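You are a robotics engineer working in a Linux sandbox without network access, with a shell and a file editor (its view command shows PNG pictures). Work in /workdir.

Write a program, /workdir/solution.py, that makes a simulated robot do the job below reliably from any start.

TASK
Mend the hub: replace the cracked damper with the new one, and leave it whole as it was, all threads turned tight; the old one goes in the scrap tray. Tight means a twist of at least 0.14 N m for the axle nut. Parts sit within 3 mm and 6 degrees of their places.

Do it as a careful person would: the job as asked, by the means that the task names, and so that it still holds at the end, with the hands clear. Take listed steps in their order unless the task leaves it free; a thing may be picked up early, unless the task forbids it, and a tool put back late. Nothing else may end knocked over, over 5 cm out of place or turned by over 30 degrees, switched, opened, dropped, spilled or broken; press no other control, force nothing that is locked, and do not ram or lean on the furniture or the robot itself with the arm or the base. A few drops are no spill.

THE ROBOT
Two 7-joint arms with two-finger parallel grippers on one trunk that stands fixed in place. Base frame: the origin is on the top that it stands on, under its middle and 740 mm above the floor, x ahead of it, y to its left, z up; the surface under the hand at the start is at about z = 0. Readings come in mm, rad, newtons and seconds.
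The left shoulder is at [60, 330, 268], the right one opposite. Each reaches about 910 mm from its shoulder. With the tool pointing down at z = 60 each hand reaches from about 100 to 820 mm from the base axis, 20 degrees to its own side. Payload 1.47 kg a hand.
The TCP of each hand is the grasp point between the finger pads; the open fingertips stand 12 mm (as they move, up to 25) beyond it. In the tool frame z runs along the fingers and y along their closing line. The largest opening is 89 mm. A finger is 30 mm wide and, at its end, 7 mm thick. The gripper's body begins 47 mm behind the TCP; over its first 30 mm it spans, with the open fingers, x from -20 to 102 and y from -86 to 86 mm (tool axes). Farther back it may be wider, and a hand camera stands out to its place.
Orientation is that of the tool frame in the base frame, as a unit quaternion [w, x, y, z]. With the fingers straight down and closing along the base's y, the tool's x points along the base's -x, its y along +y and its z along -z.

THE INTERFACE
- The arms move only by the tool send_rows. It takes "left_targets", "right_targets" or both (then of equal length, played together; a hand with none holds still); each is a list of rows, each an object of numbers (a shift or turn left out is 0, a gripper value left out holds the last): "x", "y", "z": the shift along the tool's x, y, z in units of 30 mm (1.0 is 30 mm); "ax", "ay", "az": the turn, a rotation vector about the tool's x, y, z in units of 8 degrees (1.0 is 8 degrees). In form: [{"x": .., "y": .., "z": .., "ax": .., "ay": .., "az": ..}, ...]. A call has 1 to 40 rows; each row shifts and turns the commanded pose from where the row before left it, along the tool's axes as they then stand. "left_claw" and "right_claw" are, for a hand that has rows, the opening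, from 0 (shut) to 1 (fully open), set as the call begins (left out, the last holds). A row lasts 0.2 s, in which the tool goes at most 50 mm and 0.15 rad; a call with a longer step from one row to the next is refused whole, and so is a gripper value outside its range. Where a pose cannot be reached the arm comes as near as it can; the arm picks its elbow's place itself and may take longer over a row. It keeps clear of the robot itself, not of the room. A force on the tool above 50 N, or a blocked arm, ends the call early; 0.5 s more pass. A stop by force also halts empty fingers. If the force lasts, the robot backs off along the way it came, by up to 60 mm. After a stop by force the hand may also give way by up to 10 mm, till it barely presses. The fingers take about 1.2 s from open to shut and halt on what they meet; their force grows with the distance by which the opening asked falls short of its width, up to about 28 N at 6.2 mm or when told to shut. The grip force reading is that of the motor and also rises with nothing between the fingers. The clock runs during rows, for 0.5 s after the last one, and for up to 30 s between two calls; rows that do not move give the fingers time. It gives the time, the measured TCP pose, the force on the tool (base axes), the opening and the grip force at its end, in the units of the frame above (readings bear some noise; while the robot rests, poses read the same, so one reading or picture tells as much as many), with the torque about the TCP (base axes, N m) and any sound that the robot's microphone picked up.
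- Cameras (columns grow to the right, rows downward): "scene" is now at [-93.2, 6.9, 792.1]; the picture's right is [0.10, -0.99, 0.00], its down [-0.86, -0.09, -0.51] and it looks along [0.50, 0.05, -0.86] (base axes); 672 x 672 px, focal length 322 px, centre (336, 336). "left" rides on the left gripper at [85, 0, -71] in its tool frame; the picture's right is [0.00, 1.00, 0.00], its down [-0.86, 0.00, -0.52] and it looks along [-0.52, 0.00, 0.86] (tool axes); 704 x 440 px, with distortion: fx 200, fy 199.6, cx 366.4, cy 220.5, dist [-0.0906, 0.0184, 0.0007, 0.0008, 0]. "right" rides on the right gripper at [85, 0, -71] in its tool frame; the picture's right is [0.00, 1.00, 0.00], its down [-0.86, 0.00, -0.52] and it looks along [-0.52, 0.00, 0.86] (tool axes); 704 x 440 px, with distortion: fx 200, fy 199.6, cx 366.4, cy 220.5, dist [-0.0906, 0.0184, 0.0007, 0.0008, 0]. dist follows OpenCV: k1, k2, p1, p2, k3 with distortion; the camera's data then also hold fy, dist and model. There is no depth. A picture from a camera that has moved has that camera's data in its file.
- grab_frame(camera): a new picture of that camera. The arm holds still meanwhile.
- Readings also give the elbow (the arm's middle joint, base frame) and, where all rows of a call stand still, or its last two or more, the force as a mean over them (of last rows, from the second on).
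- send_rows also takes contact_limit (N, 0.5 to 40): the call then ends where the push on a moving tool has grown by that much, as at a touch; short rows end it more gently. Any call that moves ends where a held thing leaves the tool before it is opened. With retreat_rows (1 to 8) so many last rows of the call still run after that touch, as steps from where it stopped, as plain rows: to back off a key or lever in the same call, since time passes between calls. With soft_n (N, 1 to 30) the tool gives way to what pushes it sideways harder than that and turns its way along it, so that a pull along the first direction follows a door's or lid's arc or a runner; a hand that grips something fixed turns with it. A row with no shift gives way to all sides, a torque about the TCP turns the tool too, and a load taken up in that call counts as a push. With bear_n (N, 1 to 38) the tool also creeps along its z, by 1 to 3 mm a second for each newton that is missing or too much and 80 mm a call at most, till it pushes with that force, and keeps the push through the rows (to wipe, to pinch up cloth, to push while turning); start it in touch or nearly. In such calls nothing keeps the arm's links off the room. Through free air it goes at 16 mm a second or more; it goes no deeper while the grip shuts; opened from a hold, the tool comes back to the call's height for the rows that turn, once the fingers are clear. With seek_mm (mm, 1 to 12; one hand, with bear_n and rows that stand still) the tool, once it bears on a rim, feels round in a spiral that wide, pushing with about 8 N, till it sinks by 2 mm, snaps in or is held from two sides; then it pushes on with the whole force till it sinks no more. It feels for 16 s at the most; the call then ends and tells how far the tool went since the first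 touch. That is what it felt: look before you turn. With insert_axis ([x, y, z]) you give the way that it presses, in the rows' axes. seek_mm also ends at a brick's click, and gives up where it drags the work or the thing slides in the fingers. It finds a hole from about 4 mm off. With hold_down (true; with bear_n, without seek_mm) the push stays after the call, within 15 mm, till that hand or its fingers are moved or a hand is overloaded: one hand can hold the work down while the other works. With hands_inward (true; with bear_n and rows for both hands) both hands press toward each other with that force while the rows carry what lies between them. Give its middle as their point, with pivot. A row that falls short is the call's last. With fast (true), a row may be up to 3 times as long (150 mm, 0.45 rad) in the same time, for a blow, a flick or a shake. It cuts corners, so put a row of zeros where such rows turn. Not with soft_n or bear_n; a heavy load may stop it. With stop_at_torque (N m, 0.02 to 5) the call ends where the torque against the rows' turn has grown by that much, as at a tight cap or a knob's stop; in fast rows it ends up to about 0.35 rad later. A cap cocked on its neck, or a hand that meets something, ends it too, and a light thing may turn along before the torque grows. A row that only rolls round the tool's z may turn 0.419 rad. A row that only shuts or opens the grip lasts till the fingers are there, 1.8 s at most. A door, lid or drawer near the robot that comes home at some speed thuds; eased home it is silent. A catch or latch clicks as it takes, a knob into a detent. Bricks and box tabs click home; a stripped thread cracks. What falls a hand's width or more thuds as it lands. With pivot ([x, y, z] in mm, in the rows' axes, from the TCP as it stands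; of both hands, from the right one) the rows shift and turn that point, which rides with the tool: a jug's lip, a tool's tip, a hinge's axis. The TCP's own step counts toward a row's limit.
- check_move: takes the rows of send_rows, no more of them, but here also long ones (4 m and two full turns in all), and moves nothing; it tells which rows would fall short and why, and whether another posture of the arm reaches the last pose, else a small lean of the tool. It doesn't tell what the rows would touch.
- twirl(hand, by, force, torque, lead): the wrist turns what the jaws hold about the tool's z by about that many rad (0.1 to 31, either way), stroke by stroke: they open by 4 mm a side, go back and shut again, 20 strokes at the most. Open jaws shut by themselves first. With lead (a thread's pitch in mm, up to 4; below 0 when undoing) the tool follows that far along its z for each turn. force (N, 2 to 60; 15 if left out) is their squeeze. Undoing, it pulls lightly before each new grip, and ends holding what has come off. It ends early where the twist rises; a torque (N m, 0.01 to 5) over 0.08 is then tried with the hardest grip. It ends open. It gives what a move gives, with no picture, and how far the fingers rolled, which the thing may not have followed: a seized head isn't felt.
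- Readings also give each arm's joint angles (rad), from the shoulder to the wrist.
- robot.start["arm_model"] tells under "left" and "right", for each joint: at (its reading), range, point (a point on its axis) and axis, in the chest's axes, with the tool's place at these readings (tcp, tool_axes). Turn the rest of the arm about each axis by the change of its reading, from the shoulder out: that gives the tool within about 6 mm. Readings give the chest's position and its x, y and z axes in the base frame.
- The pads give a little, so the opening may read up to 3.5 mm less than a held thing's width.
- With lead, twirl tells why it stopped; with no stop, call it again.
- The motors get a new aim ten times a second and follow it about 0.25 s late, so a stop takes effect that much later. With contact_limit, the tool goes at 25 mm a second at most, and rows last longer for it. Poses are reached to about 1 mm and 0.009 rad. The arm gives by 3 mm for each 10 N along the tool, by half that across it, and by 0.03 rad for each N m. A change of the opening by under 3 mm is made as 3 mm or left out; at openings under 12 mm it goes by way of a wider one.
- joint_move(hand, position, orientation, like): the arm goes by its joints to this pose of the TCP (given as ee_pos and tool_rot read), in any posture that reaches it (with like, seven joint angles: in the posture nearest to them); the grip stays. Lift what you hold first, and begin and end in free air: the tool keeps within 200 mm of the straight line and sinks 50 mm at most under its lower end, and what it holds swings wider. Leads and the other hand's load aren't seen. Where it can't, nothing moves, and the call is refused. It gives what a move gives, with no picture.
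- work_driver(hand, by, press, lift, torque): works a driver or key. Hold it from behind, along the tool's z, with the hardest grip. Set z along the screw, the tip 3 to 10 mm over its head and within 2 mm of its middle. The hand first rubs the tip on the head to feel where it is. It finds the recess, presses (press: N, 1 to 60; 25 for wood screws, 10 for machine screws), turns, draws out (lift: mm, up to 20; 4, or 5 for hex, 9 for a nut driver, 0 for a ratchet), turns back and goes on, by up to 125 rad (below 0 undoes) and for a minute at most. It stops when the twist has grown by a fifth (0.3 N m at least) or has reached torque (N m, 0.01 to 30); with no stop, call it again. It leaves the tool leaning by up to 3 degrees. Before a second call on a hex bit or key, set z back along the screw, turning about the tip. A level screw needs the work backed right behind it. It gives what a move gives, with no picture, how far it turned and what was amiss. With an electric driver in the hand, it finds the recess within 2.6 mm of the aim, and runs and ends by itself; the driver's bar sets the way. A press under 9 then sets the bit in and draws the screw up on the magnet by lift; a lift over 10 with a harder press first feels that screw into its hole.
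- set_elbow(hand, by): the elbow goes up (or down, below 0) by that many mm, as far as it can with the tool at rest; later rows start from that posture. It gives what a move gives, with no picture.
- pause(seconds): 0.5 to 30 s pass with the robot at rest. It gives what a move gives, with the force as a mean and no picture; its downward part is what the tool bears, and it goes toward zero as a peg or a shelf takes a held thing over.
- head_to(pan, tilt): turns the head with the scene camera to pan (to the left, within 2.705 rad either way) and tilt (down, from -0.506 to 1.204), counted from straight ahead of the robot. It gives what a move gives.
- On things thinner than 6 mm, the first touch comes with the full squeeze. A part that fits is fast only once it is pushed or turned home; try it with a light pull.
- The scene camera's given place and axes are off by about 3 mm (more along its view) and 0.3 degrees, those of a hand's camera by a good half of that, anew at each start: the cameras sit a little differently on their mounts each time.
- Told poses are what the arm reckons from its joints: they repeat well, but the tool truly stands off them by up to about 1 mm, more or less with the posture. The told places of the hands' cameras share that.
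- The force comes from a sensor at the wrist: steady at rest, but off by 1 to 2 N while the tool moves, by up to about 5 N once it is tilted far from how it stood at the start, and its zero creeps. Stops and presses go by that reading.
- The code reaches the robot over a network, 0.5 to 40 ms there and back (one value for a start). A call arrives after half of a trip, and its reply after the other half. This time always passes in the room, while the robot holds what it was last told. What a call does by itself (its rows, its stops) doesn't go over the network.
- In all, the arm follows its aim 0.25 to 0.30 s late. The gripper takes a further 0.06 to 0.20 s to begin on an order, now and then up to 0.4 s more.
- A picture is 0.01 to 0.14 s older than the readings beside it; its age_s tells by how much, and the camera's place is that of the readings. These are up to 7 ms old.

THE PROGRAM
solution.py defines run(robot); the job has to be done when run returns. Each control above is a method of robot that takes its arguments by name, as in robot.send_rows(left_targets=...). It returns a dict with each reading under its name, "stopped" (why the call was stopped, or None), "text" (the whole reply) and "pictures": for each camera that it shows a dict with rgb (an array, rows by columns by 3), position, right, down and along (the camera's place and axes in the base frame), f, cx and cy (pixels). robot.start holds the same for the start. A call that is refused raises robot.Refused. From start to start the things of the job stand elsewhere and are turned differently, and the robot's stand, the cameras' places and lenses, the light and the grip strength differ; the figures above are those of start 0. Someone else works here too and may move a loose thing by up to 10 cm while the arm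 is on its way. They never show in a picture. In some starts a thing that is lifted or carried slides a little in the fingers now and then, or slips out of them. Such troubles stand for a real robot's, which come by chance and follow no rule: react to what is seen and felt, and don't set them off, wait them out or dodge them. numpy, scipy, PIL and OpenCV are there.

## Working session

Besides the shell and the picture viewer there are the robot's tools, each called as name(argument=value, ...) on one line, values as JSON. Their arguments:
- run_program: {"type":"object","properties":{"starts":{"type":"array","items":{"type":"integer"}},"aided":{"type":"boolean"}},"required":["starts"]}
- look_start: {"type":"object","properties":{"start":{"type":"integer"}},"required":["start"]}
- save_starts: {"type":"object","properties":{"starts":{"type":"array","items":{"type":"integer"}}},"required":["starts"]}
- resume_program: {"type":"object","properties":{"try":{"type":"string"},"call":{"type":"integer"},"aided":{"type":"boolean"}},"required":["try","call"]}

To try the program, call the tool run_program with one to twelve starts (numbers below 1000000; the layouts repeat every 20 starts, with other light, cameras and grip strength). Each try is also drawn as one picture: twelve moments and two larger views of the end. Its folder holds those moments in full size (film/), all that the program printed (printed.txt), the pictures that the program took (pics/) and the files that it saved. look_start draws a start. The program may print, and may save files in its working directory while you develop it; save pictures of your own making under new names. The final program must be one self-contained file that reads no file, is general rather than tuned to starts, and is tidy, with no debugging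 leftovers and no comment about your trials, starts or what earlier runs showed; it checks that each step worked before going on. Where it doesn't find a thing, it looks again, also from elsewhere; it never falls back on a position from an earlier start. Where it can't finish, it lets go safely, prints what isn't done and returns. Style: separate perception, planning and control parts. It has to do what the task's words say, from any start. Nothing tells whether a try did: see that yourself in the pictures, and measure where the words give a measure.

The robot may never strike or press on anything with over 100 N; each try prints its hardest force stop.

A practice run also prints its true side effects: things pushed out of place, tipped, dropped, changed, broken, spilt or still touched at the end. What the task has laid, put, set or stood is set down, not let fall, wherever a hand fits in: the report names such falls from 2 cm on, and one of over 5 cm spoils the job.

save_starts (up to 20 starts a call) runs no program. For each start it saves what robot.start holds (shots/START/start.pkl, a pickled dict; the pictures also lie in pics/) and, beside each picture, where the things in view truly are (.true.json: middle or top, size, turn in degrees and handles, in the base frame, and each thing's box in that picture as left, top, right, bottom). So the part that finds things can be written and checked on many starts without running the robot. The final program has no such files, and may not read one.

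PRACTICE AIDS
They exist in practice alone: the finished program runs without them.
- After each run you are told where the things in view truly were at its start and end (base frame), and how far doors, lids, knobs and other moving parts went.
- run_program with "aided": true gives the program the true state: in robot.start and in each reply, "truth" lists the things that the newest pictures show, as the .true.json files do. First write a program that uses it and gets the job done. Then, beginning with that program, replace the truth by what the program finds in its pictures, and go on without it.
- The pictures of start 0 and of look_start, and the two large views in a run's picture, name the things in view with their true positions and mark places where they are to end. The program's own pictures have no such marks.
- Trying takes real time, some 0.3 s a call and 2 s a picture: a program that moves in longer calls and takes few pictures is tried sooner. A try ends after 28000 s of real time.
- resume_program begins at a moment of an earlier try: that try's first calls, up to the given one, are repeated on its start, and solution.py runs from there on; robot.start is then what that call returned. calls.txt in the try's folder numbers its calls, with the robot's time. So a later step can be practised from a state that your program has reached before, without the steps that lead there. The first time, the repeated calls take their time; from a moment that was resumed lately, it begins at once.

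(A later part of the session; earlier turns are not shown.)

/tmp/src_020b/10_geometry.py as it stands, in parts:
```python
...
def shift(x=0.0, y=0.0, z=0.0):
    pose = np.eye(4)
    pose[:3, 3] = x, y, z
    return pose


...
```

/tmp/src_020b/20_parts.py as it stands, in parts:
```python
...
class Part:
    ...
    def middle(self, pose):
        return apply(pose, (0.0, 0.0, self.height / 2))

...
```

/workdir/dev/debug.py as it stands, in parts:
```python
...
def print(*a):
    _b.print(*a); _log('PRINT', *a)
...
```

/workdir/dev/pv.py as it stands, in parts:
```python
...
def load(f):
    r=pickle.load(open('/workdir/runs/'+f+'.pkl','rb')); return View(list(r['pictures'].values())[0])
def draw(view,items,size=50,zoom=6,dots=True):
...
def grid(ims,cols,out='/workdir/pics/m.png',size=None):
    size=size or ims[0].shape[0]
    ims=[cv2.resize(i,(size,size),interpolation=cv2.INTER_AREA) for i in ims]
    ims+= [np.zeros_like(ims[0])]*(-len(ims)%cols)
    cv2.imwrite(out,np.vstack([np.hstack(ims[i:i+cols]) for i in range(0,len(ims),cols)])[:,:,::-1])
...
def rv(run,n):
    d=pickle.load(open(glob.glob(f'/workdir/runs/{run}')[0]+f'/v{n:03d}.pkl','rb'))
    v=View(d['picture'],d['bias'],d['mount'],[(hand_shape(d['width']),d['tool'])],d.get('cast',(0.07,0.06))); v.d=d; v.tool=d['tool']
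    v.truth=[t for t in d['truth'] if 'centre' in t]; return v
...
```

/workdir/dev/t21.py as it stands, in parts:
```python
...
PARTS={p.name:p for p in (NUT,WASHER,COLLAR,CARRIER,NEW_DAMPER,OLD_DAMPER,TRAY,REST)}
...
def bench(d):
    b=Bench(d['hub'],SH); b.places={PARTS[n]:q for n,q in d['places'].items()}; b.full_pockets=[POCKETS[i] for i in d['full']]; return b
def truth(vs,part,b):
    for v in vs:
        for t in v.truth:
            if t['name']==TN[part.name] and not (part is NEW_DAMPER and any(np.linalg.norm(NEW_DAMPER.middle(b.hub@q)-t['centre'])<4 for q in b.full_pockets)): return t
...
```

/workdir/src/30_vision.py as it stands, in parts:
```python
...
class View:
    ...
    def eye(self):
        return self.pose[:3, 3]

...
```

```bash
cd /workdir; head -c 29000 src/60_job.py
```

```text
LOOKOUT = 225.0
TIGHT_TORQUE = 0.25
NUDGES = [upright(x, y, 0, angle) for x, y, angle
          in ((0, 0, 0), (0.8, 0, 0), (-0.8, 0, 1.5), (0, 0, -1.5), (0, 1, 3), (0, -1, -3))]


class Worker:
    """Finds parts, takes them and puts them down. Each skill checks its result, and raises Mishap where it failed."""

    def __init__(self, robot):
        link = Link(robot)
        self.hands = [Hand(link, side) for side in ("right", "left")]
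        self.bench = None

    def attempt(self, action, tries=10):
        """Runs an action till it goes well. After a mishap the hands are emptied and the hub is looked at again."""
        for count in range(tries):
            try:
                if count and self.bench:
                    self.set_down()
                    self.see_hub(self.look_down(self.bench.hub, back=85))
                return action()
            except Mishap as mishap:
                print(f"Mishap: {mishap}.")
                if isinstance(mishap, Slip):
                    self.bench.lose(mishap.part, mishap.pose)
        raise Stuck("too many mishaps")

    # ---- moving about

    def travel(self, hand, goal, opening=None):
        """Takes a hand to a pose, after the other hand has made room."""
        for other in self.hands:
            if other is not hand and not alike(other.pose, other.rest_pose, 20):
                self.fly(other, other.rest_pose)
        self.fly(hand, goal, opening)

    def fly(self, hand, goal, opening=None):
        """Takes a hand to a pose, over all that is in the way."""
        hand.raise_elbow()
        hand.unwind()
        points = np.vstack([hand_points(width) for width in (hand.width, hand.width if opening is None else opening)])
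        if hand.load:
            points, opening = np.vstack([points, apply(hand.load.pose, hand.load.part.shape.corners[::3])]), None
        obstacles = self.bench.obstacles() if self.bench else []
        hand.move(*route(hand, goal, points, obstacles), pace=32.0 if hand.load else 45.0, opening=opening)

    def withdraw(self):
        self.set_down()
        for hand in sorted(self.hands, key=lambda hand: -apart(hand.pose, hand.rest_pose)):
            self.fly(hand, hand.rest_pose)

    # ---- looking

    def look_from(self, hand, tool):
        """A view from a tool pose, or from as near to it as the arm gets."""
        with suppress(Unreachable):
            self.travel(hand, tool, FULL_OPENING)
        return hand.look()

    def survey(self):
        """Finds the hub, and learns from views all round it how each camera sits on its hand and tints what it sees."""
        carrier = self.find_sprocket()
        shoulders = [hand.shoulder for hand in self.hands]
        self.bench = Bench(raised(carrier, -carrier[2, 3]), shoulders)
        for hand in reversed(self.hands):
            facing = bearing(hand.shoulder, carrier)
            views = [self.look_from(hand, hand_down(*carrier[:2, 3], height, facing + turned) @ shift(-back))
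                     for turned, back, height in ((0, 0, 300), (110, 0, 215), (0, 85, 215), (-110, 0, 215), (0, 0, 215))]
            screens = self.bench.things([CARRIER])
            mount, seen = calibrate(views, carrier, screens)
            if min(match(view, CARRIER.shape, seen, screens) for view in views) < FAIR_MATCH:
                raise Mishap(f"the {hand.side} camera does not show the sprocket clearly")
            if hand is self.hands[-1]:
                carrier = upright(*seen[:2, 3], CARRIER.seat, heading(seen))
                self.bench = Bench(raised(carrier, -CARRIER.seat), shoulders)
            hand.correct(shift(*(carrier - seen)[:3, 3]), mount,
                         np.median([tint(view, CARRIER.shape, seen, screens) + view.cast for view in views], axis=0))

    def find_sprocket(self):
        right, left = self.hands
        for hand, y in ((right, None), (left, None), (right, -130), (right, -330), (left, 100), (left, 300)):
            view = hand.look() if y is None else self.look_from(hand, hand_down(300, y, 340, bearing(hand.shoulder, shift(300, y))))
            pose = find(view, CARRIER, shift(330, hand.pose[1, 3] / 2, CARRIER.seat), 330)
            if pose is not None:
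                return upright(*pose[:3, 3], wrap(heading(pose), 90))
        raise Stuck("the hub is not to be seen")

    def look_down(self, target, back=40.0):
        """A view of a place from high above it. A hand with a load keeps the field to itself."""
        loaded = [hand for hand in self.hands if hand.load]
        return self.look_from(*viewpoint(loaded or self.hands, target, LOOKOUT + 40 * len(loaded), back, self.bench.obstacles()))

    def see_hub(self, view, screens=()):
        """Notes where the hub stands, if the view shows it well."""
        bench = self.bench
        hub = hub_pose(view, bench.hub, bench.covered, [*bench.things([HUB, CARRIER] if bench.covered else [HUB]), *screens])
        if hub is not None:
            bench.move_hub(hub)

    def search(self, part):
        """Looks for a missing part from above, first where it was and then all over the board."""
        bench, near, inspected = self.bench, self.bench.missing[part], []
        spots = [bench.board @ shift(x, y) for x in (-30, 170) for y in (-310, -110, 110, 310)]
        for spot in [near, *sorted(spots, key=lambda spot: apart(spot, near))]:
            view = self.look_down(spot, back=-30 if part in bench.disturbed else 40)
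            if part in bench.disturbed:
                pose = self.follow_up(part, suspects(view, part, bench.landings(part, spot), bench.things()), inspected)
            else:
                pose = find(view, part, shift(*spot[:2, 3], BOARD_TOP), 220, bench.things(), count=10)
            if pose is not None:
                return bench.note(part, pose)
        if part in bench.disturbed or not part.grips:
            raise Stuck(f"the {part.name} is not to be seen")
        bench.disturbed.add(part)
        self.search(part)

    def follow_up(self, part, leads, inspected):
        """Looks closely at the first few suspects from three sides, and at no place more than twice. Returns a pose or None."""
        for _ in range(3):
            leads = [lead for lead in leads if sum(apart(other, lead) < 20 for other in inspected) < 2]
            if not leads:
                break
            inspected.append(leads[0])
            hand, tools = close_viewpoints(self.hands, self.bench, part, leads[0])
            views = []
            for tool in tools:
                with suppress(Unreachable):
                    self.travel(hand, tool, FULL_OPENING)
                    views.append(hand.look())
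            pose = locate(views, part, leads[0], self.bench.things()) if len(views) > 1 else None
            if pose is not None:
                return part.plainest(pose)
            leads = [lead for lead in leads if apart(lead, leads[0]) > 20]
        return None

    def see_again(self, view, part, screens=()):
        """Notes where a part now is. Returns how far that is from its last place: infinite if it is missing."""
        bench = self.bench
        seated = bench.seated(bench.places[part])
        if seated:
            self.see_hub(view, screens)
        expected, screens = bench.places[part], [*bench.things([part]), *screens]
        pose = confirm(view, part, expected, screens) if seated else find(view, part, expected, 30, screens, count=4)
        if pose is None:
            bench.lose(part, expected)
            return math.inf
        bench.note(part, pose)
        return gap_between(part, expected, pose)

    # ---- taking

    def bring(self, part, goals, host=None):
        """Takes a part from wherever it is to one of the poses that goals() lists, on or in host."""
        for _ in range(6):
            plan = self.approach(part, goals)
            self.take(part, plan)
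            if plan.goals is goals:
                return self.put(plan.hand, goals, host)
            self.put(plan.hand, plan.goals)
        raise Stuck(f"the {part.name} cannot be set upright")

    def approach(self, part, goals):
        """Brings a hand close over a part that lies still, ready to take it. Returns the plan."""
        bench = self.bench
        for _ in range(8):
            if part in bench.missing:
                self.search(part)
            plan = (plan_carry(self.hands, part.grips, bench.places[part], goals, bench.obstacles([part]))
                    or plan_relay(self.hands, bench, part))
            if plan is None:
                self.drag_out(part)
                continue
            hand = plan.hand
            self.travel(hand, backed(bench.places[part] @ plan.grip.tool, HOVER), plan.grip.opening)
            if self.see_again(hand.look(), part) < 8:
                hand.move(backed(bench.places[part] @ plan.grip.tool, HOVER - 8))
                if self.see_again(hand.look(), part) < 1.5:
                    return plan
        raise Mishap(f"the {part.name} does not stay in its place")

    def drag_out(self, part):
        """Draws a part into the open, with shut fingertips pressed lightly on top of it."""
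        plan = plan_drag(self.hands, self.bench, part)
        if plan is None:
            self.bench.disturb(part)
            raise Mishap(f"there is no room to take the {part.name}")
        hand, start, end = plan
        self.travel(hand, backed(start, HOVER), 0)
        self.bench.disturb(part)
        hand.move(backed(start, 10))
        hand.move(raised(start, -4), pace=3, contact_limit=3)
        hand.move(shift(*(end - start)[:3, 3]) @ hand.aim, pace=5, contact_limit=15)
        hand.move(backed(hand.aim, HOVER))

    def reach_down(self, part, plan):
        """Brings the open fingers round the part. From here on it counts as disturbed, till it is seen at rest again."""
        hand, tool = plan.hand, self.bench.places[part] @ plan.grip.tool
        self.bench.disturb(part)
        hand.move(tool, pace=5, contact_limit=6)
        if np.linalg.norm(step_between(tool, hand.pose)[:3]) > 2.5:
            hand.setbacks.append(tool)
            hand.move(backed(tool, HOVER))
            raise Mishap(f"the fingers met something on the way down to the {part.name}")

    def take(self, part, plan):
        hand, grip, start = plan.hand, plan.grip, self.bench.places[part]
        self.reach_down(part, plan)
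        if part is NUT and self.bench.on_axle(start):
            self.unscrew(hand)
            held = inverse(grip.tool)
        else:
            hand.set_opening(0)
            held = inverse(hand.pose) @ start
            held[1, 3] = inverse(grip.tool)[1, 3]
        if not -4 < hand.width - grip.width < 6:
            hand.setbacks.append(hand.pose)
            hand.let_go(grip.opening)
            raise Mishap(f"the fingers did not close well on the {part.name}")
        hand.load = Load(part, grip, held)
        hand.move(raised(hand.aim, self.bench.clearance(part, start) + 12), pace=8)

    # ---- putting

    def put(self, hand, goals, host=None):
        """Sets the held part down at one of the poses that goals() lists. Unless it may have toppled, looks that it is there."""
        bench, part, grip = self.bench, hand.load.part, hand.load.grip
        for nudge in NUDGES:
            goal = self.line_up(hand, goals, host)
            if self.lower(hand, goal @ nudge):
                break
        else:
            raise Mishap(f"the {part.name} does not go into its place")
        bench.lose(part, goal)
        hand.let_go(grip.opening)
        if not grip.slack:
            bench.note(part, goal)
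            if self.see_again(hand.look(), part) > 10:
                bench.disturb(part)
                raise Mishap(f"the {part.name} does not lie as it was put")
            bench.disturbed.discard(part)

    def set_down(self):
        """Lays what the hands hold on a free place, just as it hangs."""
        for hand in self.hands:
            if hand.load:
                load = hand.load
                load.grip, hanging = replace(load.grip, slack=SLACK), hand.pose @ load.pose
                self.put(hand, spare_places(self.bench, load.part, shift(*-hanging[:3, 3]) @ hanging))

    def line_up(self, hand, goals, host):
        """Brings the held part over its easiest goal, and looks at both again. Returns the goal."""
        bench, load = self.bench, hand.load
        for _ in range(5):
            if host in bench.missing:
                self.search(host)
            cost, goal = easiest_goal(hand, load.grip, hand.pose, load.pose, goals(), bench.obstacles())
            if cost == math.inf:
                raise Mishap(f"the {load.part.name} cannot be put down as it is held")
            self.travel(hand, raised(goal, bench.clearance(load.part, goal) + 16 + load.grip.slack) @ inverse(load.pose))
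            if load.grip.slack:
                return goal
            view = hand.look()
            held = held_pose(view, load.part, hand.pose, load.pose, bench.things())
            load.pose = load.pose if held is None else held
            screens = [(load.part.shape, hand.pose @ load.pose)]
            if bench.seated(goal):
                self.see_hub(view, screens)
            if host is None or self.see_again(view, host, screens) < 5:
                return min(goals(), key=lambda pose: np.linalg.norm(step_between(goal, pose)))
        raise Mishap(f"the {host.name} does not stay in its place")

    def lower(self, hand, goal):
        """Lowers the held part till it touches. Returns whether it is home; if not, it is lifted again."""
        bench, load = self.bench, hand.load
        tool = goal @ inverse(load.pose)
        clear = raised(tool, bench.clearance(load.part, goal) + 6 + load.grip.slack)
        hand.move(clear)
        hand.move(raised(tool, -8), pace=3, contact_limit=load.part.weight + 4)
        for _ in range(3):
            if bench.on_axle(goal) and hand.pose[2, 3] > tool[2, 3] + 2:
                hand.seek()
        if hand.pose[2, 3] < tool[2, 3] + (4 if bench.seated(goal) else 10 + load.grip.slack):
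            return True
        hand.move(raised(hand.aim, clear[2, 3] + 10 - hand.aim[2, 3]), pace=8)
        return False

    # ---- the nut

    def square_up(self, hand):
        """With open fingers: back onto the axle's line, and round by whole flats to give the wrist room."""
        hand.set_opening(NUT.grips[0].opening)
        hand.move([hand_down(*self.bench.hub[:2, 3], hand.pose[2, 3], heading(hand.pose) - share * 60 * round(hand.twist / 60))
                   for share in (0.5, 1.0)])

    def unscrew(self, hand):
        for _ in range(8):
            if "come off" in hand.twirl(-12.0, 1.0):
                return
            self.square_up(hand)
        hand.let_go(NUT.grips[0].opening)
        raise Mishap("the nut does not come off")

    def screw_down(self, hand):
        """Turns the nut on. Returns whether its twist rose to the tight torque."""
        for _ in range(5):
            if "torque asked" in hand.twirl(14.0, TIGHT_TORQUE):
                return True
            self.square_up(hand)
        return False


class Repair(Worker):
    """The steps of the job. Each may be begun again after a mishap."""

    def __init__(self, robot):
        super().__init__(robot)
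        self.pocket = None

    def steps(self):
        return [("find the hub", self.survey),
                *((f"take off the {part.name}", partial(self.park, part)) for part in (NUT, WASHER, COLLAR, CARRIER)),
                ("find the cracked damper", self.find_cracked),
                ("put the cracked damper in the tray", self.scrap),
                ("fit the new damper", self.fit_damper),
                *((f"refit the {part.name}", partial(self.refit, part)) for part in (CARRIER, COLLAR, WASHER)),
                ("refit and tighten the axle nut", self.tighten),
                ("check that the cracked damper is still in the tray", self.check_tray)]

    def park(self, part):
        bench = self.bench
        if part is WASHER:
            self.bring(part, lambda: all_round(raised(bench.places[REST], REST.height)), host=REST)
        else:
            self.bring(part, lambda: all_round(bench.free_spot(part, PARKING[part]), 360 if part is CARRIER else 30))

    def find_cracked(self):
        bench = self.bench
        for back in (85, 40, 120):
            view = self.look_down(bench.hub, back)
            self.see_hub(view)
            self.pocket = cracked_pocket(view, bench.hub)
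            if self.pocket is not None:
                bench.full_pockets = [pocket for pocket in POCKETS if pocket is not self.pocket]
                return bench.note(OLD_DAMPER, bench.hub @ self.pocket)
        raise Stuck("no damper looks cracked")

    def scrap(self):
        bench = self.bench
        for part in (NEW_DAMPER, TRAY):
            if part in bench.missing:
                self.search(part)
        self.bring(OLD_DAMPER, lambda: [bench.places[TRAY] @ upright(0, 0, TRAY_FLOOR, angle) for angle in (90, 270)], host=TRAY)

    def fit_damper(self):
        self.bring(NEW_DAMPER, lambda: [self.bench.hub @ self.pocket])

    def refit(self, part):
        self.bring(part, lambda: all_round(self.bench.seat(part), 90 if part is CARRIER else 30))

    def tighten(self):
        bench = self.bench
        self.bring(NUT, lambda: all_round(raised(bench.hub, THREAD_START)))
        plan = self.approach(NUT, lambda: [bench.places[NUT]])
        hand = plan.hand
        self.reach_down(NUT, plan)
        tight = self.screw_down(hand) and hand.pose[2, 3] < (bench.seat(NUT) @ plan.grip.tool)[2, 3] + 3.5
        hand.let_go(plan.grip.opening)
        bench.note(NUT, bench.seat(NUT))
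        if not tight or self.see_again(hand.look(), NUT) == math.inf:
            bench.disturb(NUT)
            raise Mishap("the nut has not come tight on its seat")

    def check_tray(self):
        bench = self.bench
        if OLD_DAMPER in bench.missing or self.see_again(self.look_down(bench.places[OLD_DAMPER]), OLD_DAMPER) > 10:
            bench.disturb(OLD_DAMPER)
            bench.lose(TRAY, bench.last_seen(TRAY))
            self.scrap()


def run(robot):
    repair = Repair(robot)
    steps = [*repair.steps(), ("take the hands away", repair.withdraw)]
    try:
        while steps:
            repair.attempt(steps[0][1])
            steps.pop(0)
    except Stuck as trouble:
        print(f"Stopped: {trouble}. Not done: {'; '.join(name for name, _ in steps)}.")
        with suppress(Stuck):
            repair.attempt(repair.withdraw, tries=3)
```

```bash
cd /workdir; cat dev/debug.py dev/drop.py dev/rec.sh dev/t21.py dev/pv.py; cp -r src /tmp/src_025
```

```text
# ---------------- development logging (not part of the final file)
import pickle as _pickle, builtins as _b, time as _time, traceback as _tb
_LOG = open('log.txt', 'w'); _S = {'n': 0, 'link': None, 'truth': [], 'calls': 0}
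_TN = {'axle nut': 'axle nut', 'washer': 'axle washer', 'collar': 'axle collar', 'sprocket carrier': 'sprocket carrier',
       'new damper': 'damper', 'cracked damper': 'cracked damper', 'scrap tray': 'scrap tray'}
def _log(*a):
    c = _S['link'].readings['clock'] if _S['link'] else 0
    _b.print(f'[{c:.0f}]', *a, file=_LOG); _LOG.flush()
def print(*a):
    _b.print(*a); _log('PRINT', *a)
def _ps(p): return 'None' if p is None else f'({p[0,3]:.1f},{p[1,3]:.1f},{p[2,3]:.1f} h{heading(p):.1f} t{min(tilt(p),180-tilt(p)):.1f})'
def _truth(part, near):
    ts = [t for t in _S['truth'] if t['name'] == _TN.get(part.name) and 'centre' in t]
    if not ts: return ''
    t = min(ts, key=lambda t: np.linalg.norm(np.array(t['centre']) - near[:3, 3]))
    return f"TRUE {t['centre'][0]:.0f},{t['centre'][1]:.0f},{t['foot_top_z'][0]:.0f}/{t['centre'][2]:.0f} h{t['yaw']:.0f} t{t['tilt']}"
_call0 = Link.call
def _call(self, control, **a):
    _S['link'] = self; _S['calls'] += 1; r = _call0(self, control, **a); R = self.readings
    side = a.get('hand') or ('left' if 'left_targets' in a else 'right')
    extra = [l for l in R['text'].split('\n') if not l.startswith(('left_', 'right_', 'chest', 'head', 'clock', 'stopped in row', 'stops so far', 'left joints', 'right joints', 'truth'))]
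    q = Rotation.from_quat(np.roll(R[side + '_tool_rot'], -1)).as_matrix(); p = shift(*R[side + '_ee_pos']); p[:3, :3] = q
    _log('   .', control[:5], side[0], len(a.get(side + '_targets', [])), {k: v for k, v in a.items() if 'targets' not in k and k != 'hand'} or '', _ps(p), 'F', R[side + '_contact_force'], 'Tz', R[side + '_torque'][2],
         'w', R[side + '_gripper_width'], 'J', *[round(v, 1) for v in R[side + '_joint angles']], 'ez', round(R[side + '_elbow'][2]), ('STOP ' + r[:90]) if r else '', [e.replace('hand out of reach, approached as far as the arm can', '')[:100] for e in extra] or '')
    return r
Link.call = _call
def _look(self):
    r = self.link.robot.grab_frame(camera=self.side); pic = r['pictures'][self.side]; _S['n'] += 1; _S['calls'] += 1; _S['truth'] = r.get('truth', [])
    _pickle.dump(dict(picture=pic, bias=self.bias, mount=self.mount, cast=self.cast, width=self.width, tool=self.pose, truth=_S['truth'], side=self.side,
                      load=self.load and (self.load.part.name, self.load.pose)), open(f"v{_S['n']:03d}.pkl", 'wb'))
    _log('look', _S['n'], self.side, _ps(self.pose))
    return View(pic, self.bias, self.mount, [(hand_shape(self.width), self.pose)], self.cast)
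Hand.look = _look
_find0 = find
def find(view, part, centre, half, screens=(), *a, **k):
    p = _find0(view, part, centre, half, screens, *a, **k)
    if not (_S.get('quiet') and p is None): _log('find', part.name, 'near', _ps(centre), half, '->', _ps(p), '' if p is None else f'm {match(view, part.shape, p, screens):.2f} tint {tint(view, part.shape, p, screens).round(2)}', _truth(part, centre if p is None else p))
    return p
_conf0 = confirm
def confirm(view, part, seat, screens):
    p = _conf0(view, part, seat, screens)
    _log('confirm', part.name, 'near', _ps(seat), '->', _ps(p), f'm {match(view, part.shape, seat if p is None else p, screens):.2f} tint {tint(view, part.shape, seat if p is None else p, screens).round(2)}', _truth(part, seat))
    return p
_held0 = held_pose
def held_pose(view, part, tool, held, screens):
    p = _held0(view, part, tool, held, screens); q = None if p is None else tool @ p
    _log('held', part.name, 'exp', _ps(tool @ held), '->', _ps(q), '' if p is None else f'm {match(view, part.shape, q, screens):.2f}', _truth(part, tool @ held))
    return p
_hub0 = hub_pose
def hub_pose(view, hub, covered, screens):
    p = _hub0(view, hub, covered, screens)
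    _log('hub', covered, _ps(p), '' if p is None else f'm {match(view, CARRIER.shape if covered else HUB, raised(p, 92 * covered), screens):.2f}',
         [(t['centre'][:2], t['yaw']) for t in _S['truth'] if t['name'] == 'wheel hub' and 'centre' in t])
    return p
_cal0 = calibrate
def calibrate(views, carrier, screens):
    m, p = _cal0(views, carrier, screens)
    _log('calib', m[:3, 3].round(2), np.degrees(cv2.Rodrigues(m[:3, :3])[0].ravel()).round(2), _ps(p), [round(match(v, CARRIER.shape, p, screens), 2) for v in views], _truth(CARRIER, p))
    return m, p
_sus0 = suspects
def suspects(view, part, fields, screens):
    _S['quiet'] = True; t = _time.process_time(); r = _sus0(view, part, fields, screens); _S['quiet'] = False
    _pickle.dump(dict(part=part.name, fields=fields, view=_S['n'], bench=_bench(_S['job'].bench)), open(f"sus{_S['n']:03d}.pkl", 'wb'))
    _log('suspects', part.name, len(r), [_ps(p) for p in r[:1]], _truth(part, fields[0][0]), f'{_time.process_time() - t:.0f}s'); return r
_loc0 = locate
def locate(views, part, suspect, screens):
    t = _time.process_time(); p = _loc0(views, part, suspect, screens)
    _pickle.dump(dict(part=part.name, suspect=suspect, views=list(range(_S['n'] - len(views) + 1, _S['n'] + 1)), bench=_bench(_S['job'].bench), result=p), open(f"loc{_S['n']:03d}.pkl", 'wb'))
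    _log('locate', part.name, 'lead', part.middle(suspect).round(), _ps(p), '' if p is None else f'mid {part.middle(p).round(1)} up {p[2, :3].round(2)} tilt {tilt(p):.0f} m {merit(views, part, p, screens):.2f}', _truth(part, suspect), f'{_time.process_time() - t:.0f}s'); return p
def _bench(b):
    return dict(hub=b.hub, places={p.name: q for p, q in b.places.items()}, full=[i for i, p in enumerate(POCKETS) if any(p is q for q in b.full_pockets)])
_plan0 = plan_carry
def plan_carry(hands, grips, start, goals, obstacles):
    p = _plan0(hands, grips, start, goals, obstacles)
    _log('plan', _ps(start), None if p is None else (p.hand.side, _ps(start @ p.grip.tool), p.grip.width, round(p.cost, 2)))
    return p
_steps0 = Repair.steps
_PARTS = {p.name: p for p in (NUT, WASHER, COLLAR, CARRIER, NEW_DAMPER, OLD_DAMPER, TRAY, REST)}
def _save(job, k):
    b = job.bench
    if b is None: return
    ix = lambda q: [i for i, p in enumerate(POCKETS) if p is q][0]
    _pickle.dump(dict(step=k, board=b.board, hub=b.hub, places={p.name: q for p, q in b.places.items()}, missing={p.name: q for p, q in b.missing.items()},
                      fallen=[p.name for p in b.disturbed], full=[ix(q) for q in b.full_pockets], pocket=None if job.pocket is None else ix(job.pocket),
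                      hands=[(h.bias, h.mount, h.aim, h.cast) for h in job.hands], model=job.hands[0].link.readings['arm_model']), open(f"state{_S['calls']:04d}.pkl", 'wb'))
    _log('saved state at call', _S['calls'], 'step', k)
def _load(job, d):
    b = job.bench = Bench(d['board'], [h.shoulder for h in job.hands]); b.hub = d['hub']
    b.places = {_PARTS[n]: q for n, q in d['places'].items()}; b.missing = {_PARTS[n]: q for n, q in d['missing'].items()}
    b.disturbed = {_PARTS[n] for n in d['fallen']}; b.full_pockets = [POCKETS[i] for i in d['full']]; job.pocket = None if d['pocket'] is None else POCKETS[d['pocket']]
    for h, x in zip(job.hands, d['hands']): h.bias, h.mount, h.aim, h.cast = x
def _steps(self):
    _S['job'] = self; steps = _steps0(self); first = 0
    if _S.get('state'): _load(self, _S['state']); first = _S['state']['step']
    return [(n, (lambda n=n, f=f, k=k: (_S.update(step=k), _log('=====', n), _save(self, k), f()))) for k, (n, f) in enumerate(steps)][first:]
Repair.steps = _steps
_search0 = Worker.search
def _search(self, part):
    if part in self.bench.disturbed and not any(h.load for h in self.hands): _save(self, _S['step'])
    return _search0(self, part)
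Worker.search = _search
_run0 = run
def run(robot):
    t = _time.time()
    if 'RESUME' in globals():
        _S['state'] = _pickle.load(open('/workdir/runs/%s/state%04d.pkl' % RESUME, 'rb')); _S['calls'] = RESUME[1]; robot.start['arm_model'] = _S['state']['model']
    try: _run0(robot)
    except BaseException:
        _log(_tb.format_exc()); raise
    finally: _log('real seconds', round(_time.time() - t))


# ---------------- practice only: let parts fall on purpose, to exercise the recovery
import random as _random
_take0, _send0 = Worker.take, Hand.send
_DROP = {'left': None, 'done': {}}
_CHANCE = globals().get('CHANCE', {'axle nut': .55, 'washer': .5, 'collar': .55, 'sprocket carrier': .35, 'new damper': .8, 'cracked damper': .6})
def _take(self, part, plan):
    if 'rng' not in _DROP: _DROP['rng'] = _random.Random(repr(self.hands[0].mount))
    rng, key = _DROP['rng'], (_S['step'], part.name)
    _DROP['left'] = rng.randint(3, 24) if key not in _DROP['done'] and rng.random() < _CHANCE[part.name] else None
    _DROP['done'][key] = True
    return _take0(self, part, plan)
Worker.take = _take
def _send(self, rows, opening=None, **options):
    if self.load and _DROP['left'] is not None:
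        if options: _DROP['left'] = None
        elif _DROP['left'] < len(rows):
            k, _DROP['left'] = _DROP['left'], None
            if k: _send0(self, rows[:k])
            load, self.load = self.load, None
            _log('FORCED DROP', load.part.name, _ps(self.pose @ load.pose))
            _send0(self, rows[k:k + 2], load.grip.opening); self.aim = self.pose
            raise Slip(load.part, self.pose @ load.pose)
        else: _DROP['left'] -= len(rows)
    return _send0(self, rows, opening, **options)
Hand.send = _send
grep -E "FORCED|PRINT|locate|suspects" runs/$1/log.txt | grep -v slipped | sed -E "s/PRINT Mishap: /!! /; s/Not done.*//; s/ +/ /g; s/sprocket //; s/axle //; s/(locate|suspects) [a-z ]*([0-9(N])/\1 \2/" | cut -c1-${2:-170}
import os
os.environ['OMP_NUM_THREADS']=os.environ['OPENBLAS_NUM_THREADS']='1'
exec(open('/workdir/dev/pv.py').read()); cv2.setNumThreads(1)
PARTS={p.name:p for p in (NUT,WASHER,COLLAR,CARRIER,NEW_DAMPER,OLD_DAMPER,TRAY,REST)}
TN={'axle nut':'axle nut','washer':'axle washer','collar':'axle collar','sprocket carrier':'sprocket carrier','new damper':'damper','cracked damper':'cracked damper'}
SH=[np.array([60,-330,268.]),np.array([60,330,268.])]
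def bench(d):
    b=Bench(d['hub'],SH); b.places={PARTS[n]:q for n,q in d['places'].items()}; b.full_pockets=[POCKETS[i] for i in d['full']]; return b
def truth(vs,part,b):
    for v in vs:
        for t in v.truth:
            if t['name']==TN[part.name] and not (part is NEW_DAMPER and any(np.linalg.norm(NEW_DAMPER.middle(b.hub@q)-t['centre'])<4 for q in b.full_pockets)): return t
def job(f):
    d=pickle.load(open(f,'rb')); run=f.split('/')[-2]; part=PARTS[d['part']]; b=bench(d['bench']); t0=time.time()
    if 'fields' in d:
        v=rv(run,d['view']); t=truth([v],part,b)
        if t is None or (part is CARRIER and t['tilt']>90 and len(CARRIER.attitudes)==1): return None
        s=suspects(v,part,b.landings(part,d['fields'][0][0]),b.things())
        e=[np.linalg.norm((part.middle(p)-t['centre'])[:2]) for p in s]; ok=bool(e) and e[0]<25
        return ok,f"{run[2:3]}_{run[9:]} v{d['view']} {part.name[:9]} true {t['centre']} t{t['tilt']} far {np.linalg.norm(d['fields'][0][0][:2,3]-t['centre'][:2]):.0f} err {[round(x) for x in e[:5]]} m {[(round(merit([v.without(b.things())],part,p,b.things()),2),round(float(contrast(v,part,p)),2)) for p in s[:3]]}",time.time()-t0,part.name
    vs=[rv(run,n) for n in d['views']]; t=truth(vs,part,b); p=locate(vs,part,d['suspect'],b.things())
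    near=t is not None and np.linalg.norm((part.middle(d['suspect'])-t['centre'])[:2])<30
    if p is None: ok=not near; txt='None'
    else:
        e=np.linalg.norm(part.middle(p)-t['centre']) if t else 99; dt=abs(tilt(p)-t['tilt']) if t else 99
        if part in (WASHER,COLLAR) and t: dt=min(dt,abs(180-tilt(p)-t['tilt']))
        ok=e<3 and dt<6; txt=f"{part.middle(p).round()} t{tilt(p):.0f} e {e:.1f} m {merit(vs,part,p,b.things()):.2f}"
    return ok,f"{run[2:3]}_{run[9:]} v{d['views'][-1]} {part.name[:9]} true {t and t['centre']} t{t and t['tilt']} near {near} -> {txt}",time.time()-t0,part.name
if __name__=='__main__':
    from multiprocessing import Pool
    import collections
    fs=sorted(glob.glob('/workdir/runs/'+sys.argv[1])); seen=collections.Counter(); keep=[]
    for f in fs:
        k=(f.split('/')[-2],pickle.load(open(f,'rb'))['part']); seen[k]+=1
        if seen[k]<=int(sys.argv[2]): keep.append(f)
    with Pool(2) as P: R=[r for r in P.map(job,keep,1) if r]
    for ok,txt,dt,n in R:
        if not ok or len(sys.argv)>3: print('ok ' if ok else 'BAD',txt)
    print(sum(r[0] for r in R),'of',len(R),{n[:7]:round(np.mean([r[2] for r in R if r[3]==n]),1) for n in {r[3] for r in R}})
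import pickle, json, sys, glob, time
for f in sorted(glob.glob('/workdir/src/*.py')): exec(open(f).read())
np.set_printoptions(precision=2,suppress=True,linewidth=180)
def load(f):
    r=pickle.load(open('/workdir/runs/'+f+'.pkl','rb')); return View(list(r['pictures'].values())[0])
def draw(view,items,size=50,zoom=6,dots=True):
    c=view.project(apply(items[0][1],items[0][0].corners.mean(0))).round().astype(int)
    M=np.array([[zoom,0,(size-c[0])*zoom],[0,zoom,(size-c[1])*zoom]],float)
    im=cv2.warpAffine(view.rgb,M,(2*size*zoom,2*size*zoom),flags=cv2.INTER_CUBIC)
    im=(255*np.clip(im/ max(60,np.percentile(im,99)),0,1)**0.75).astype(np.uint8)
    for it in items if dots else ():
        for p in view.outline(*it)[1]:
            cv2.circle(im,tuple(int(v) for v in np.round(M[:,:2]@p+M[:,2])),1,(255,0,255),-1)
    return im
def grid(ims,cols,out='/workdir/pics/m.png',size=None):
    size=size or ims[0].shape[0]
    ims=[cv2.resize(i,(size,size),interpolation=cv2.INTER_AREA) for i in ims]
    ims+= [np.zeros_like(ims[0])]*(-len(ims)%cols)
    cv2.imwrite(out,np.vstack([np.hstack(ims[i:i+cols]) for i in range(0,len(ims),cols)])[:,:,::-1])
def ps(p): return f'({p[0,3]:.1f},{p[1,3]:.1f},{p[2,3]:.1f} h{heading(p):.1f} t{tilt(p):.1f})'
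def rv(run,n):
    d=pickle.load(open(glob.glob(f'/workdir/runs/{run}')[0]+f'/v{n:03d}.pkl','rb'))
    v=View(d['picture'],d['bias'],d['mount'],[(hand_shape(d['width']),d['tool'])],d.get('cast',(0.07,0.06))); v.d=d; v.tool=d['tool']
    v.truth=[t for t in d['truth'] if 'centre' in t]; return v
def T(v,name,near=None):
    ts=[t for t in v.truth if t['name']==name]
    if not ts: return None
    t=ts[0] if near is None else min(ts,key=lambda t:np.linalg.norm(np.array(t['centre'])-near[:3,3]))
    return upright(t['centre'][0],t['centre'][1],t['foot_top_z'][0],t['yaw'])
```

```bash
cd /workdir; sh dev/rec.sh 023_start24 | cut -c1-220 | tail -40; echo; sh dev/rec.sh 023_start40 | cut -c1-220 | tail -40; ls runs/023_start40 | head -80 | tr '\n' ' '
```

```text
[288] FORCED DROP collar (392.0,-188.6,116.1 h-0.1 t0.2)
[305] suspects 7 ['(193.3,-42.1,22.7 h-111.0 t87.9)'] TRUE 384,-170,8/22 h166 t90 3s
[331] locate None TRUE 384,-170,8/22 h166 t90 1s
[356] locate (382.2,-178.9,22.5 h-104.7 t90.0) mid [ 384.4 -170.2 22.5] up [-1. -0. -0.] tilt 90 m 0.58 TRUE 384,-170,8/22 h166 t90 1s
[392] suspects 16 ['(371.3,-335.1,16.0 h19.7 t25.8)'] TRUE 377,-334,12/21 h-143 t0 3s
[410] locate (377.4,-333.7,12.0 h-1.1 t0.0) mid [ 377.4 -333.7 21. ] up [ 0. -0. 1.] tilt 0 m 0.72 TRUE 377,-334,12/21 h-143 t0 1s
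[444] FORCED DROP carrier (234.4,-204.7,147.8 h0.0 t0.0)
[460] suspects 1 ['(234.5,-204.9,92.1 h0.1 t0.1)'] TRUE 234,-205,92/119 h-90 t0 6s
[479] locate (234.5,-204.9,92.2 h0.1 t0.0) mid [ 234.5 -204.9 119.7] up [-0. 0. 1.] tilt 0 m 0.72 TRUE 234,-205,92/119 h-90 t0 4s
[596] FORCED DROP new damper (215.5,-205.3,199.0 h-149.3 t0.2)
[613] suspects 14 ['(123.2,-215.3,41.1 h161.1 t83.6)'] TRUE 206,-177,88/100 h134 t0 34s
[658] locate None TRUE 262,-177,88/100 h45 t0 11s
[687] locate None TRUE 263,-234,88/100 h-46 t0 11s
[702] suspects 16 ['(211.3,-257.2,131.8 h-90.7 t87.7)'] TRUE 263,-234,88/100 h-46 t0 26s
[744] locate (194.9,-226.9,106.2 h-136.3 t0.0) mid [ 194.9 -226.9 118.2] up [-0. 0. 1.] tilt 0 m 0.66 TRUE 195,-228,102/117 h-136 t5 14s
[787] suspects 15 ['(240.2,-165.6,135.7 h92.2 t4.9)'] TRUE 206,-177,88/100 h134 t0 28s
[831] locate None TRUE 262,-177,88/100 h45 t0 15s
[872] locate None TRUE 263,-234,88/100 h-46 t0 14s
[890] locate None TRUE 263,-234,88/100 h-46 t0 15s
[906] suspects 22 ['(115.1,-143.5,12.1 h-149.7 t3.0)'] TRUE 263,-234,88/100 h-46 t0 28s
[937] locate (92.8,-136.8,29.4 h-116.0 t66.5) mid [ 103. -132.7 24.6] up [-0.68 -0.62 -0.4 ] tilt 114 m 0.75 TRUE 206,-177,88/100 h134 t0 10s
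[966] suspects 10 ['(-8.9,-30.9,33.4 h-43.9 t80.4)'] TRUE 206,-177,88/100 h134 t0 22s
[1009] locate None TRUE 262,-177,88/100 h45 t0 8s
[1021] locate (-119.5,-4.3,27.5 h173.0 t90.0) mid [-110.1 3.1 27.5] up [0.71 0.71 0. ] tilt 90 m 0.44 TRUE 206,-177,88/100 h134 t0 10s
[1041] !! the right hand did not get to its goal: out of reach.
[1056] !! the left hand did not get to its goal: out of reach.
[1062] !! the left hand did not get to its goal: out of reach.
[1077] !! the right hand did not get to its goal: out of reach.
[1088] !! the left hand did not get to its goal: out of reach.
[1088] PRINT Stopped: too many mishaps. 

[240] FORCED DROP nut (331.9,-116.5,205.5 h107.6 t0.3)
[247] suspects 3 ['(329.8,-115.6,129.8 h41.1 t0.8)'] TRUE 330,-116,130/137 h-75 t0 9s
[270] locate (329.9,-115.6,130.2 h45.1 t0.0) mid [ 329.9 -115.6 136.7] up [ 0. -0. 1.] tilt 0 m 0.61 TRUE 330,-116,130/137 h-75 t0 5s
[296] suspects 3 ['(438.2,-39.5,29.3 h11.9 t28.6)'] TRUE 434,-43,12/19 h-30 t0 8s
[318] locate (433.4,-42.4,12.1 h30.0 t0.0) mid [433.4 -42.4 18.6] up [0. 0. 1.] tilt 0 m 0.68 TRUE 434,-43,12/19 h-30 t0 3s
[443] FORCED DROP cracked damper (305.3,18.1,199.6 h-116.2 t0.1)
[452] suspects 19 ['(289.0,50.6,37.6 h22.9 t68.4)'] TRUE 302,56,12/29 h-162 t90 35s
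[495] locate (291.0,52.1,30.2 h21.6 t90.0) mid [302.1 56.5 30.2] up [ 1. -0. -0.] tilt 90 m 0.69 TRUE 302,56,12/29 h-162 t90 15s
[538] suspects 16 ['(455.9,61.0,18.6 h150.5 t0.8)'] TRUE 454,61,12/24 h150 t0 33s
[578] locate (453.4,61.7,13.0 h149.5 t0.0) mid [453.4 61.7 25. ] up [ 0. -0. 1.] tilt 0 m 0.64 TRUE 454,61,12/24 h150 t0 12s
[630] FORCED DROP new damper (344.1,79.4,84.7 h-130.0 t0.1)
[640] suspects 17 ['(350.8,87.7,30.4 h51.1 t89.1)'] TRUE 343,78,12/29 h-172 t90 26s
[677] locate (335.4,69.1,30.6 h50.5 t90.0) mid [343. 78.3 30.6] up [ 1. -0. -0.] tilt 90 m 0.74 TRUE 343,78,12/29 h-172 t90 12s
[717] suspects 7 ['(455.9,176.1,45.2 h-126.5 t76.7)'] TRUE 413,67,12/24 h180 t0 35s
[759] locate None TRUE 413,67,12/24 h180 t0 18s
[791] locate None TRUE 413,67,12/24 h180 t0 12s
[815] locate (413.3,67.2,13.2 h179.7 t0.0) mid [413.3 67.2 25.2] up [-0. -0. 1.] tilt 0 m 0.69 TRUE 413,67,12/24 h180 t0 14s
[861] suspects 14 ['(247.6,-111.1,140.1 h-12.5 t59.3)'] TRUE 256,-76,88/100 h135 t0 22s
[894] locate None TRUE 273,-140,87/120 h-109 t96 10s
[922] locate None TRUE 273,-140,86/120 h-118 t93 10s
[949] locate None TRUE 273,-140,86/120 h-120 t92 9s
[964] suspects 9 ['(358.7,-104.6,11.8 h6.3 t3.6)'] TRUE 273,-139,87/120 h-125 t90 20s
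[998] locate None TRUE 313,-133,88/100 h-45 t0 8s
[1022] locate None TRUE 273,-139,87/120 h-125 t90 8s
[1045] locate None TRUE 313,-133,88/100 h-45 t0 9s
[1060] suspects 6 ['(265.6,-129.6,130.4 h-68.3 t88.4)'] TRUE 256,-76,88/100 h135 t0 20s
[1100] locate None TRUE 273,-139,87/120 h-125 t90 9s
[1126] locate None TRUE 273,-139,87/120 h-125 t90 9s
[1158] locate None TRUE 273,-139,87/120 h-125 t90 9s
[1169] suspects 9 ['(356.4,-347.4,34.9 h-129.1 t78.1)'] TRUE 313,-133,88/100 h-45 t0 19s
[1191] locate (345.6,-354.4,24.3 h-93.6 t25.1) mid [ 342.4 -358.3 35.2] up [-0.34 0.25 0.91] tilt 25 m 0.50 TRUE 313,-133,88/100 h-45 t0 13s
[1205] !! the left hand did not get to its goal: out of reach.
[1207] !! the left hand did not get to its goal: out of reach.
[1209] !! the left hand did not get to its goal: out of reach.
[1211] !! the left hand did not get to its goal: out of reach.
[1213] !! the left hand did not get to its goal: out of reach.
[1213] PRINT Stopped: too many mishaps. 
[1214] !! the left hand did not get to its goal: out of reach.
[1216] !! the left hand did not get to its goal: out of reach.
calls.txt film film.png loc018.pkl loc024.pkl loc050.pkl loc056.pkl loc067.pkl loc073.pkl loc076.pkl loc079.pkl loc086.pkl loc089.pkl loc092.pkl loc096.pkl loc099.pkl loc102.pkl loc106.pkl loc109.pkl loc112.pkl loc116.pkl log.txt pics printed.txt solution.py state0023.pkl state0045.pkl state0065.pkl state0087.pkl state0101.pkl state0115.pkl state0129.pkl state0131.pkl state0149.pkl state0170.pkl state0192.pkl state0204.pkl state0225.pkl state0258.pkl state0336.pkl state0339.pkl state0342.pkl state0345.pkl sus015.pkl sus021.pkl sus047.pkl sus053.pkl sus064.pkl sus070.pkl sus083.pkl sus093.pkl sus103.pkl sus113.pkl v001.pkl v002.pkl v003.pkl v004.pkl v005.pkl v006.pkl v007.pkl v008.pkl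 v009.pkl v010.pkl v011.pkl v012.pkl v013.pkl v014.pkl v015.pkl v016.pkl v017.pkl v018.pkl v019.pkl v020.pkl v021.pkl v022.pkl v023.pkl v024.pkl v025.pkl v026.pkl v027.pkl 
```

```bash
cd /workdir; cat > dev/t26.py <<'EOF'
exec(open('/workdir/dev/t21.py').read().split("if __name__")[0])
run=sys.argv[1]; ims=[]
for n in map(int,sys.argv[2:]):
    d=pickle.load(open(f'/workdir/runs/{run}/loc{n:03d}.pkl','rb')); b=bench(d['bench']); part=PARTS[d['part']]
    vs=[rv(run,k) for k in d['views']]; t=truth(vs,part,b)
    print(n,'lead',part.middle(d['suspect']).round(),'true',t and (t['centre'],t['tilt'],t['yaw']),[ (v.eye.round()) for v in vs])
    for v in vs: ims.append(draw(v,[(part.shape,shift(*(t['centre'] if t else part.middle(d['suspect'])))@shift(z=-12))],size=80,zoom=3,dots=False))
grid(ims,3,size=400)
EOF
python3 dev/t26.py 023_start40 86 89 106
```

```text
86 lead [ 257. -107.  134.] true ([273.0, -140.0, 120.0], 96, -109.0) [array([298., -33., 289.]), array([ 301., -181.,  288.]), array([ 171., -109.,  289.])]
89 lead [ 241. -205.   41.] true ([273.0, -140.0, 120.0], 96, -109.0) [array([ 314., -162.,  200.]), array([ 243., -292.,  201.]), array([ 167., -165.,  204.])]
106 lead [ 275. -137.  130.] true ([273.0, -139.0, 120.0], 90, -125.0) [array([348., -93., 281.]), array([200., -96., 282.]), array([ 276., -223.,  282.])]
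```

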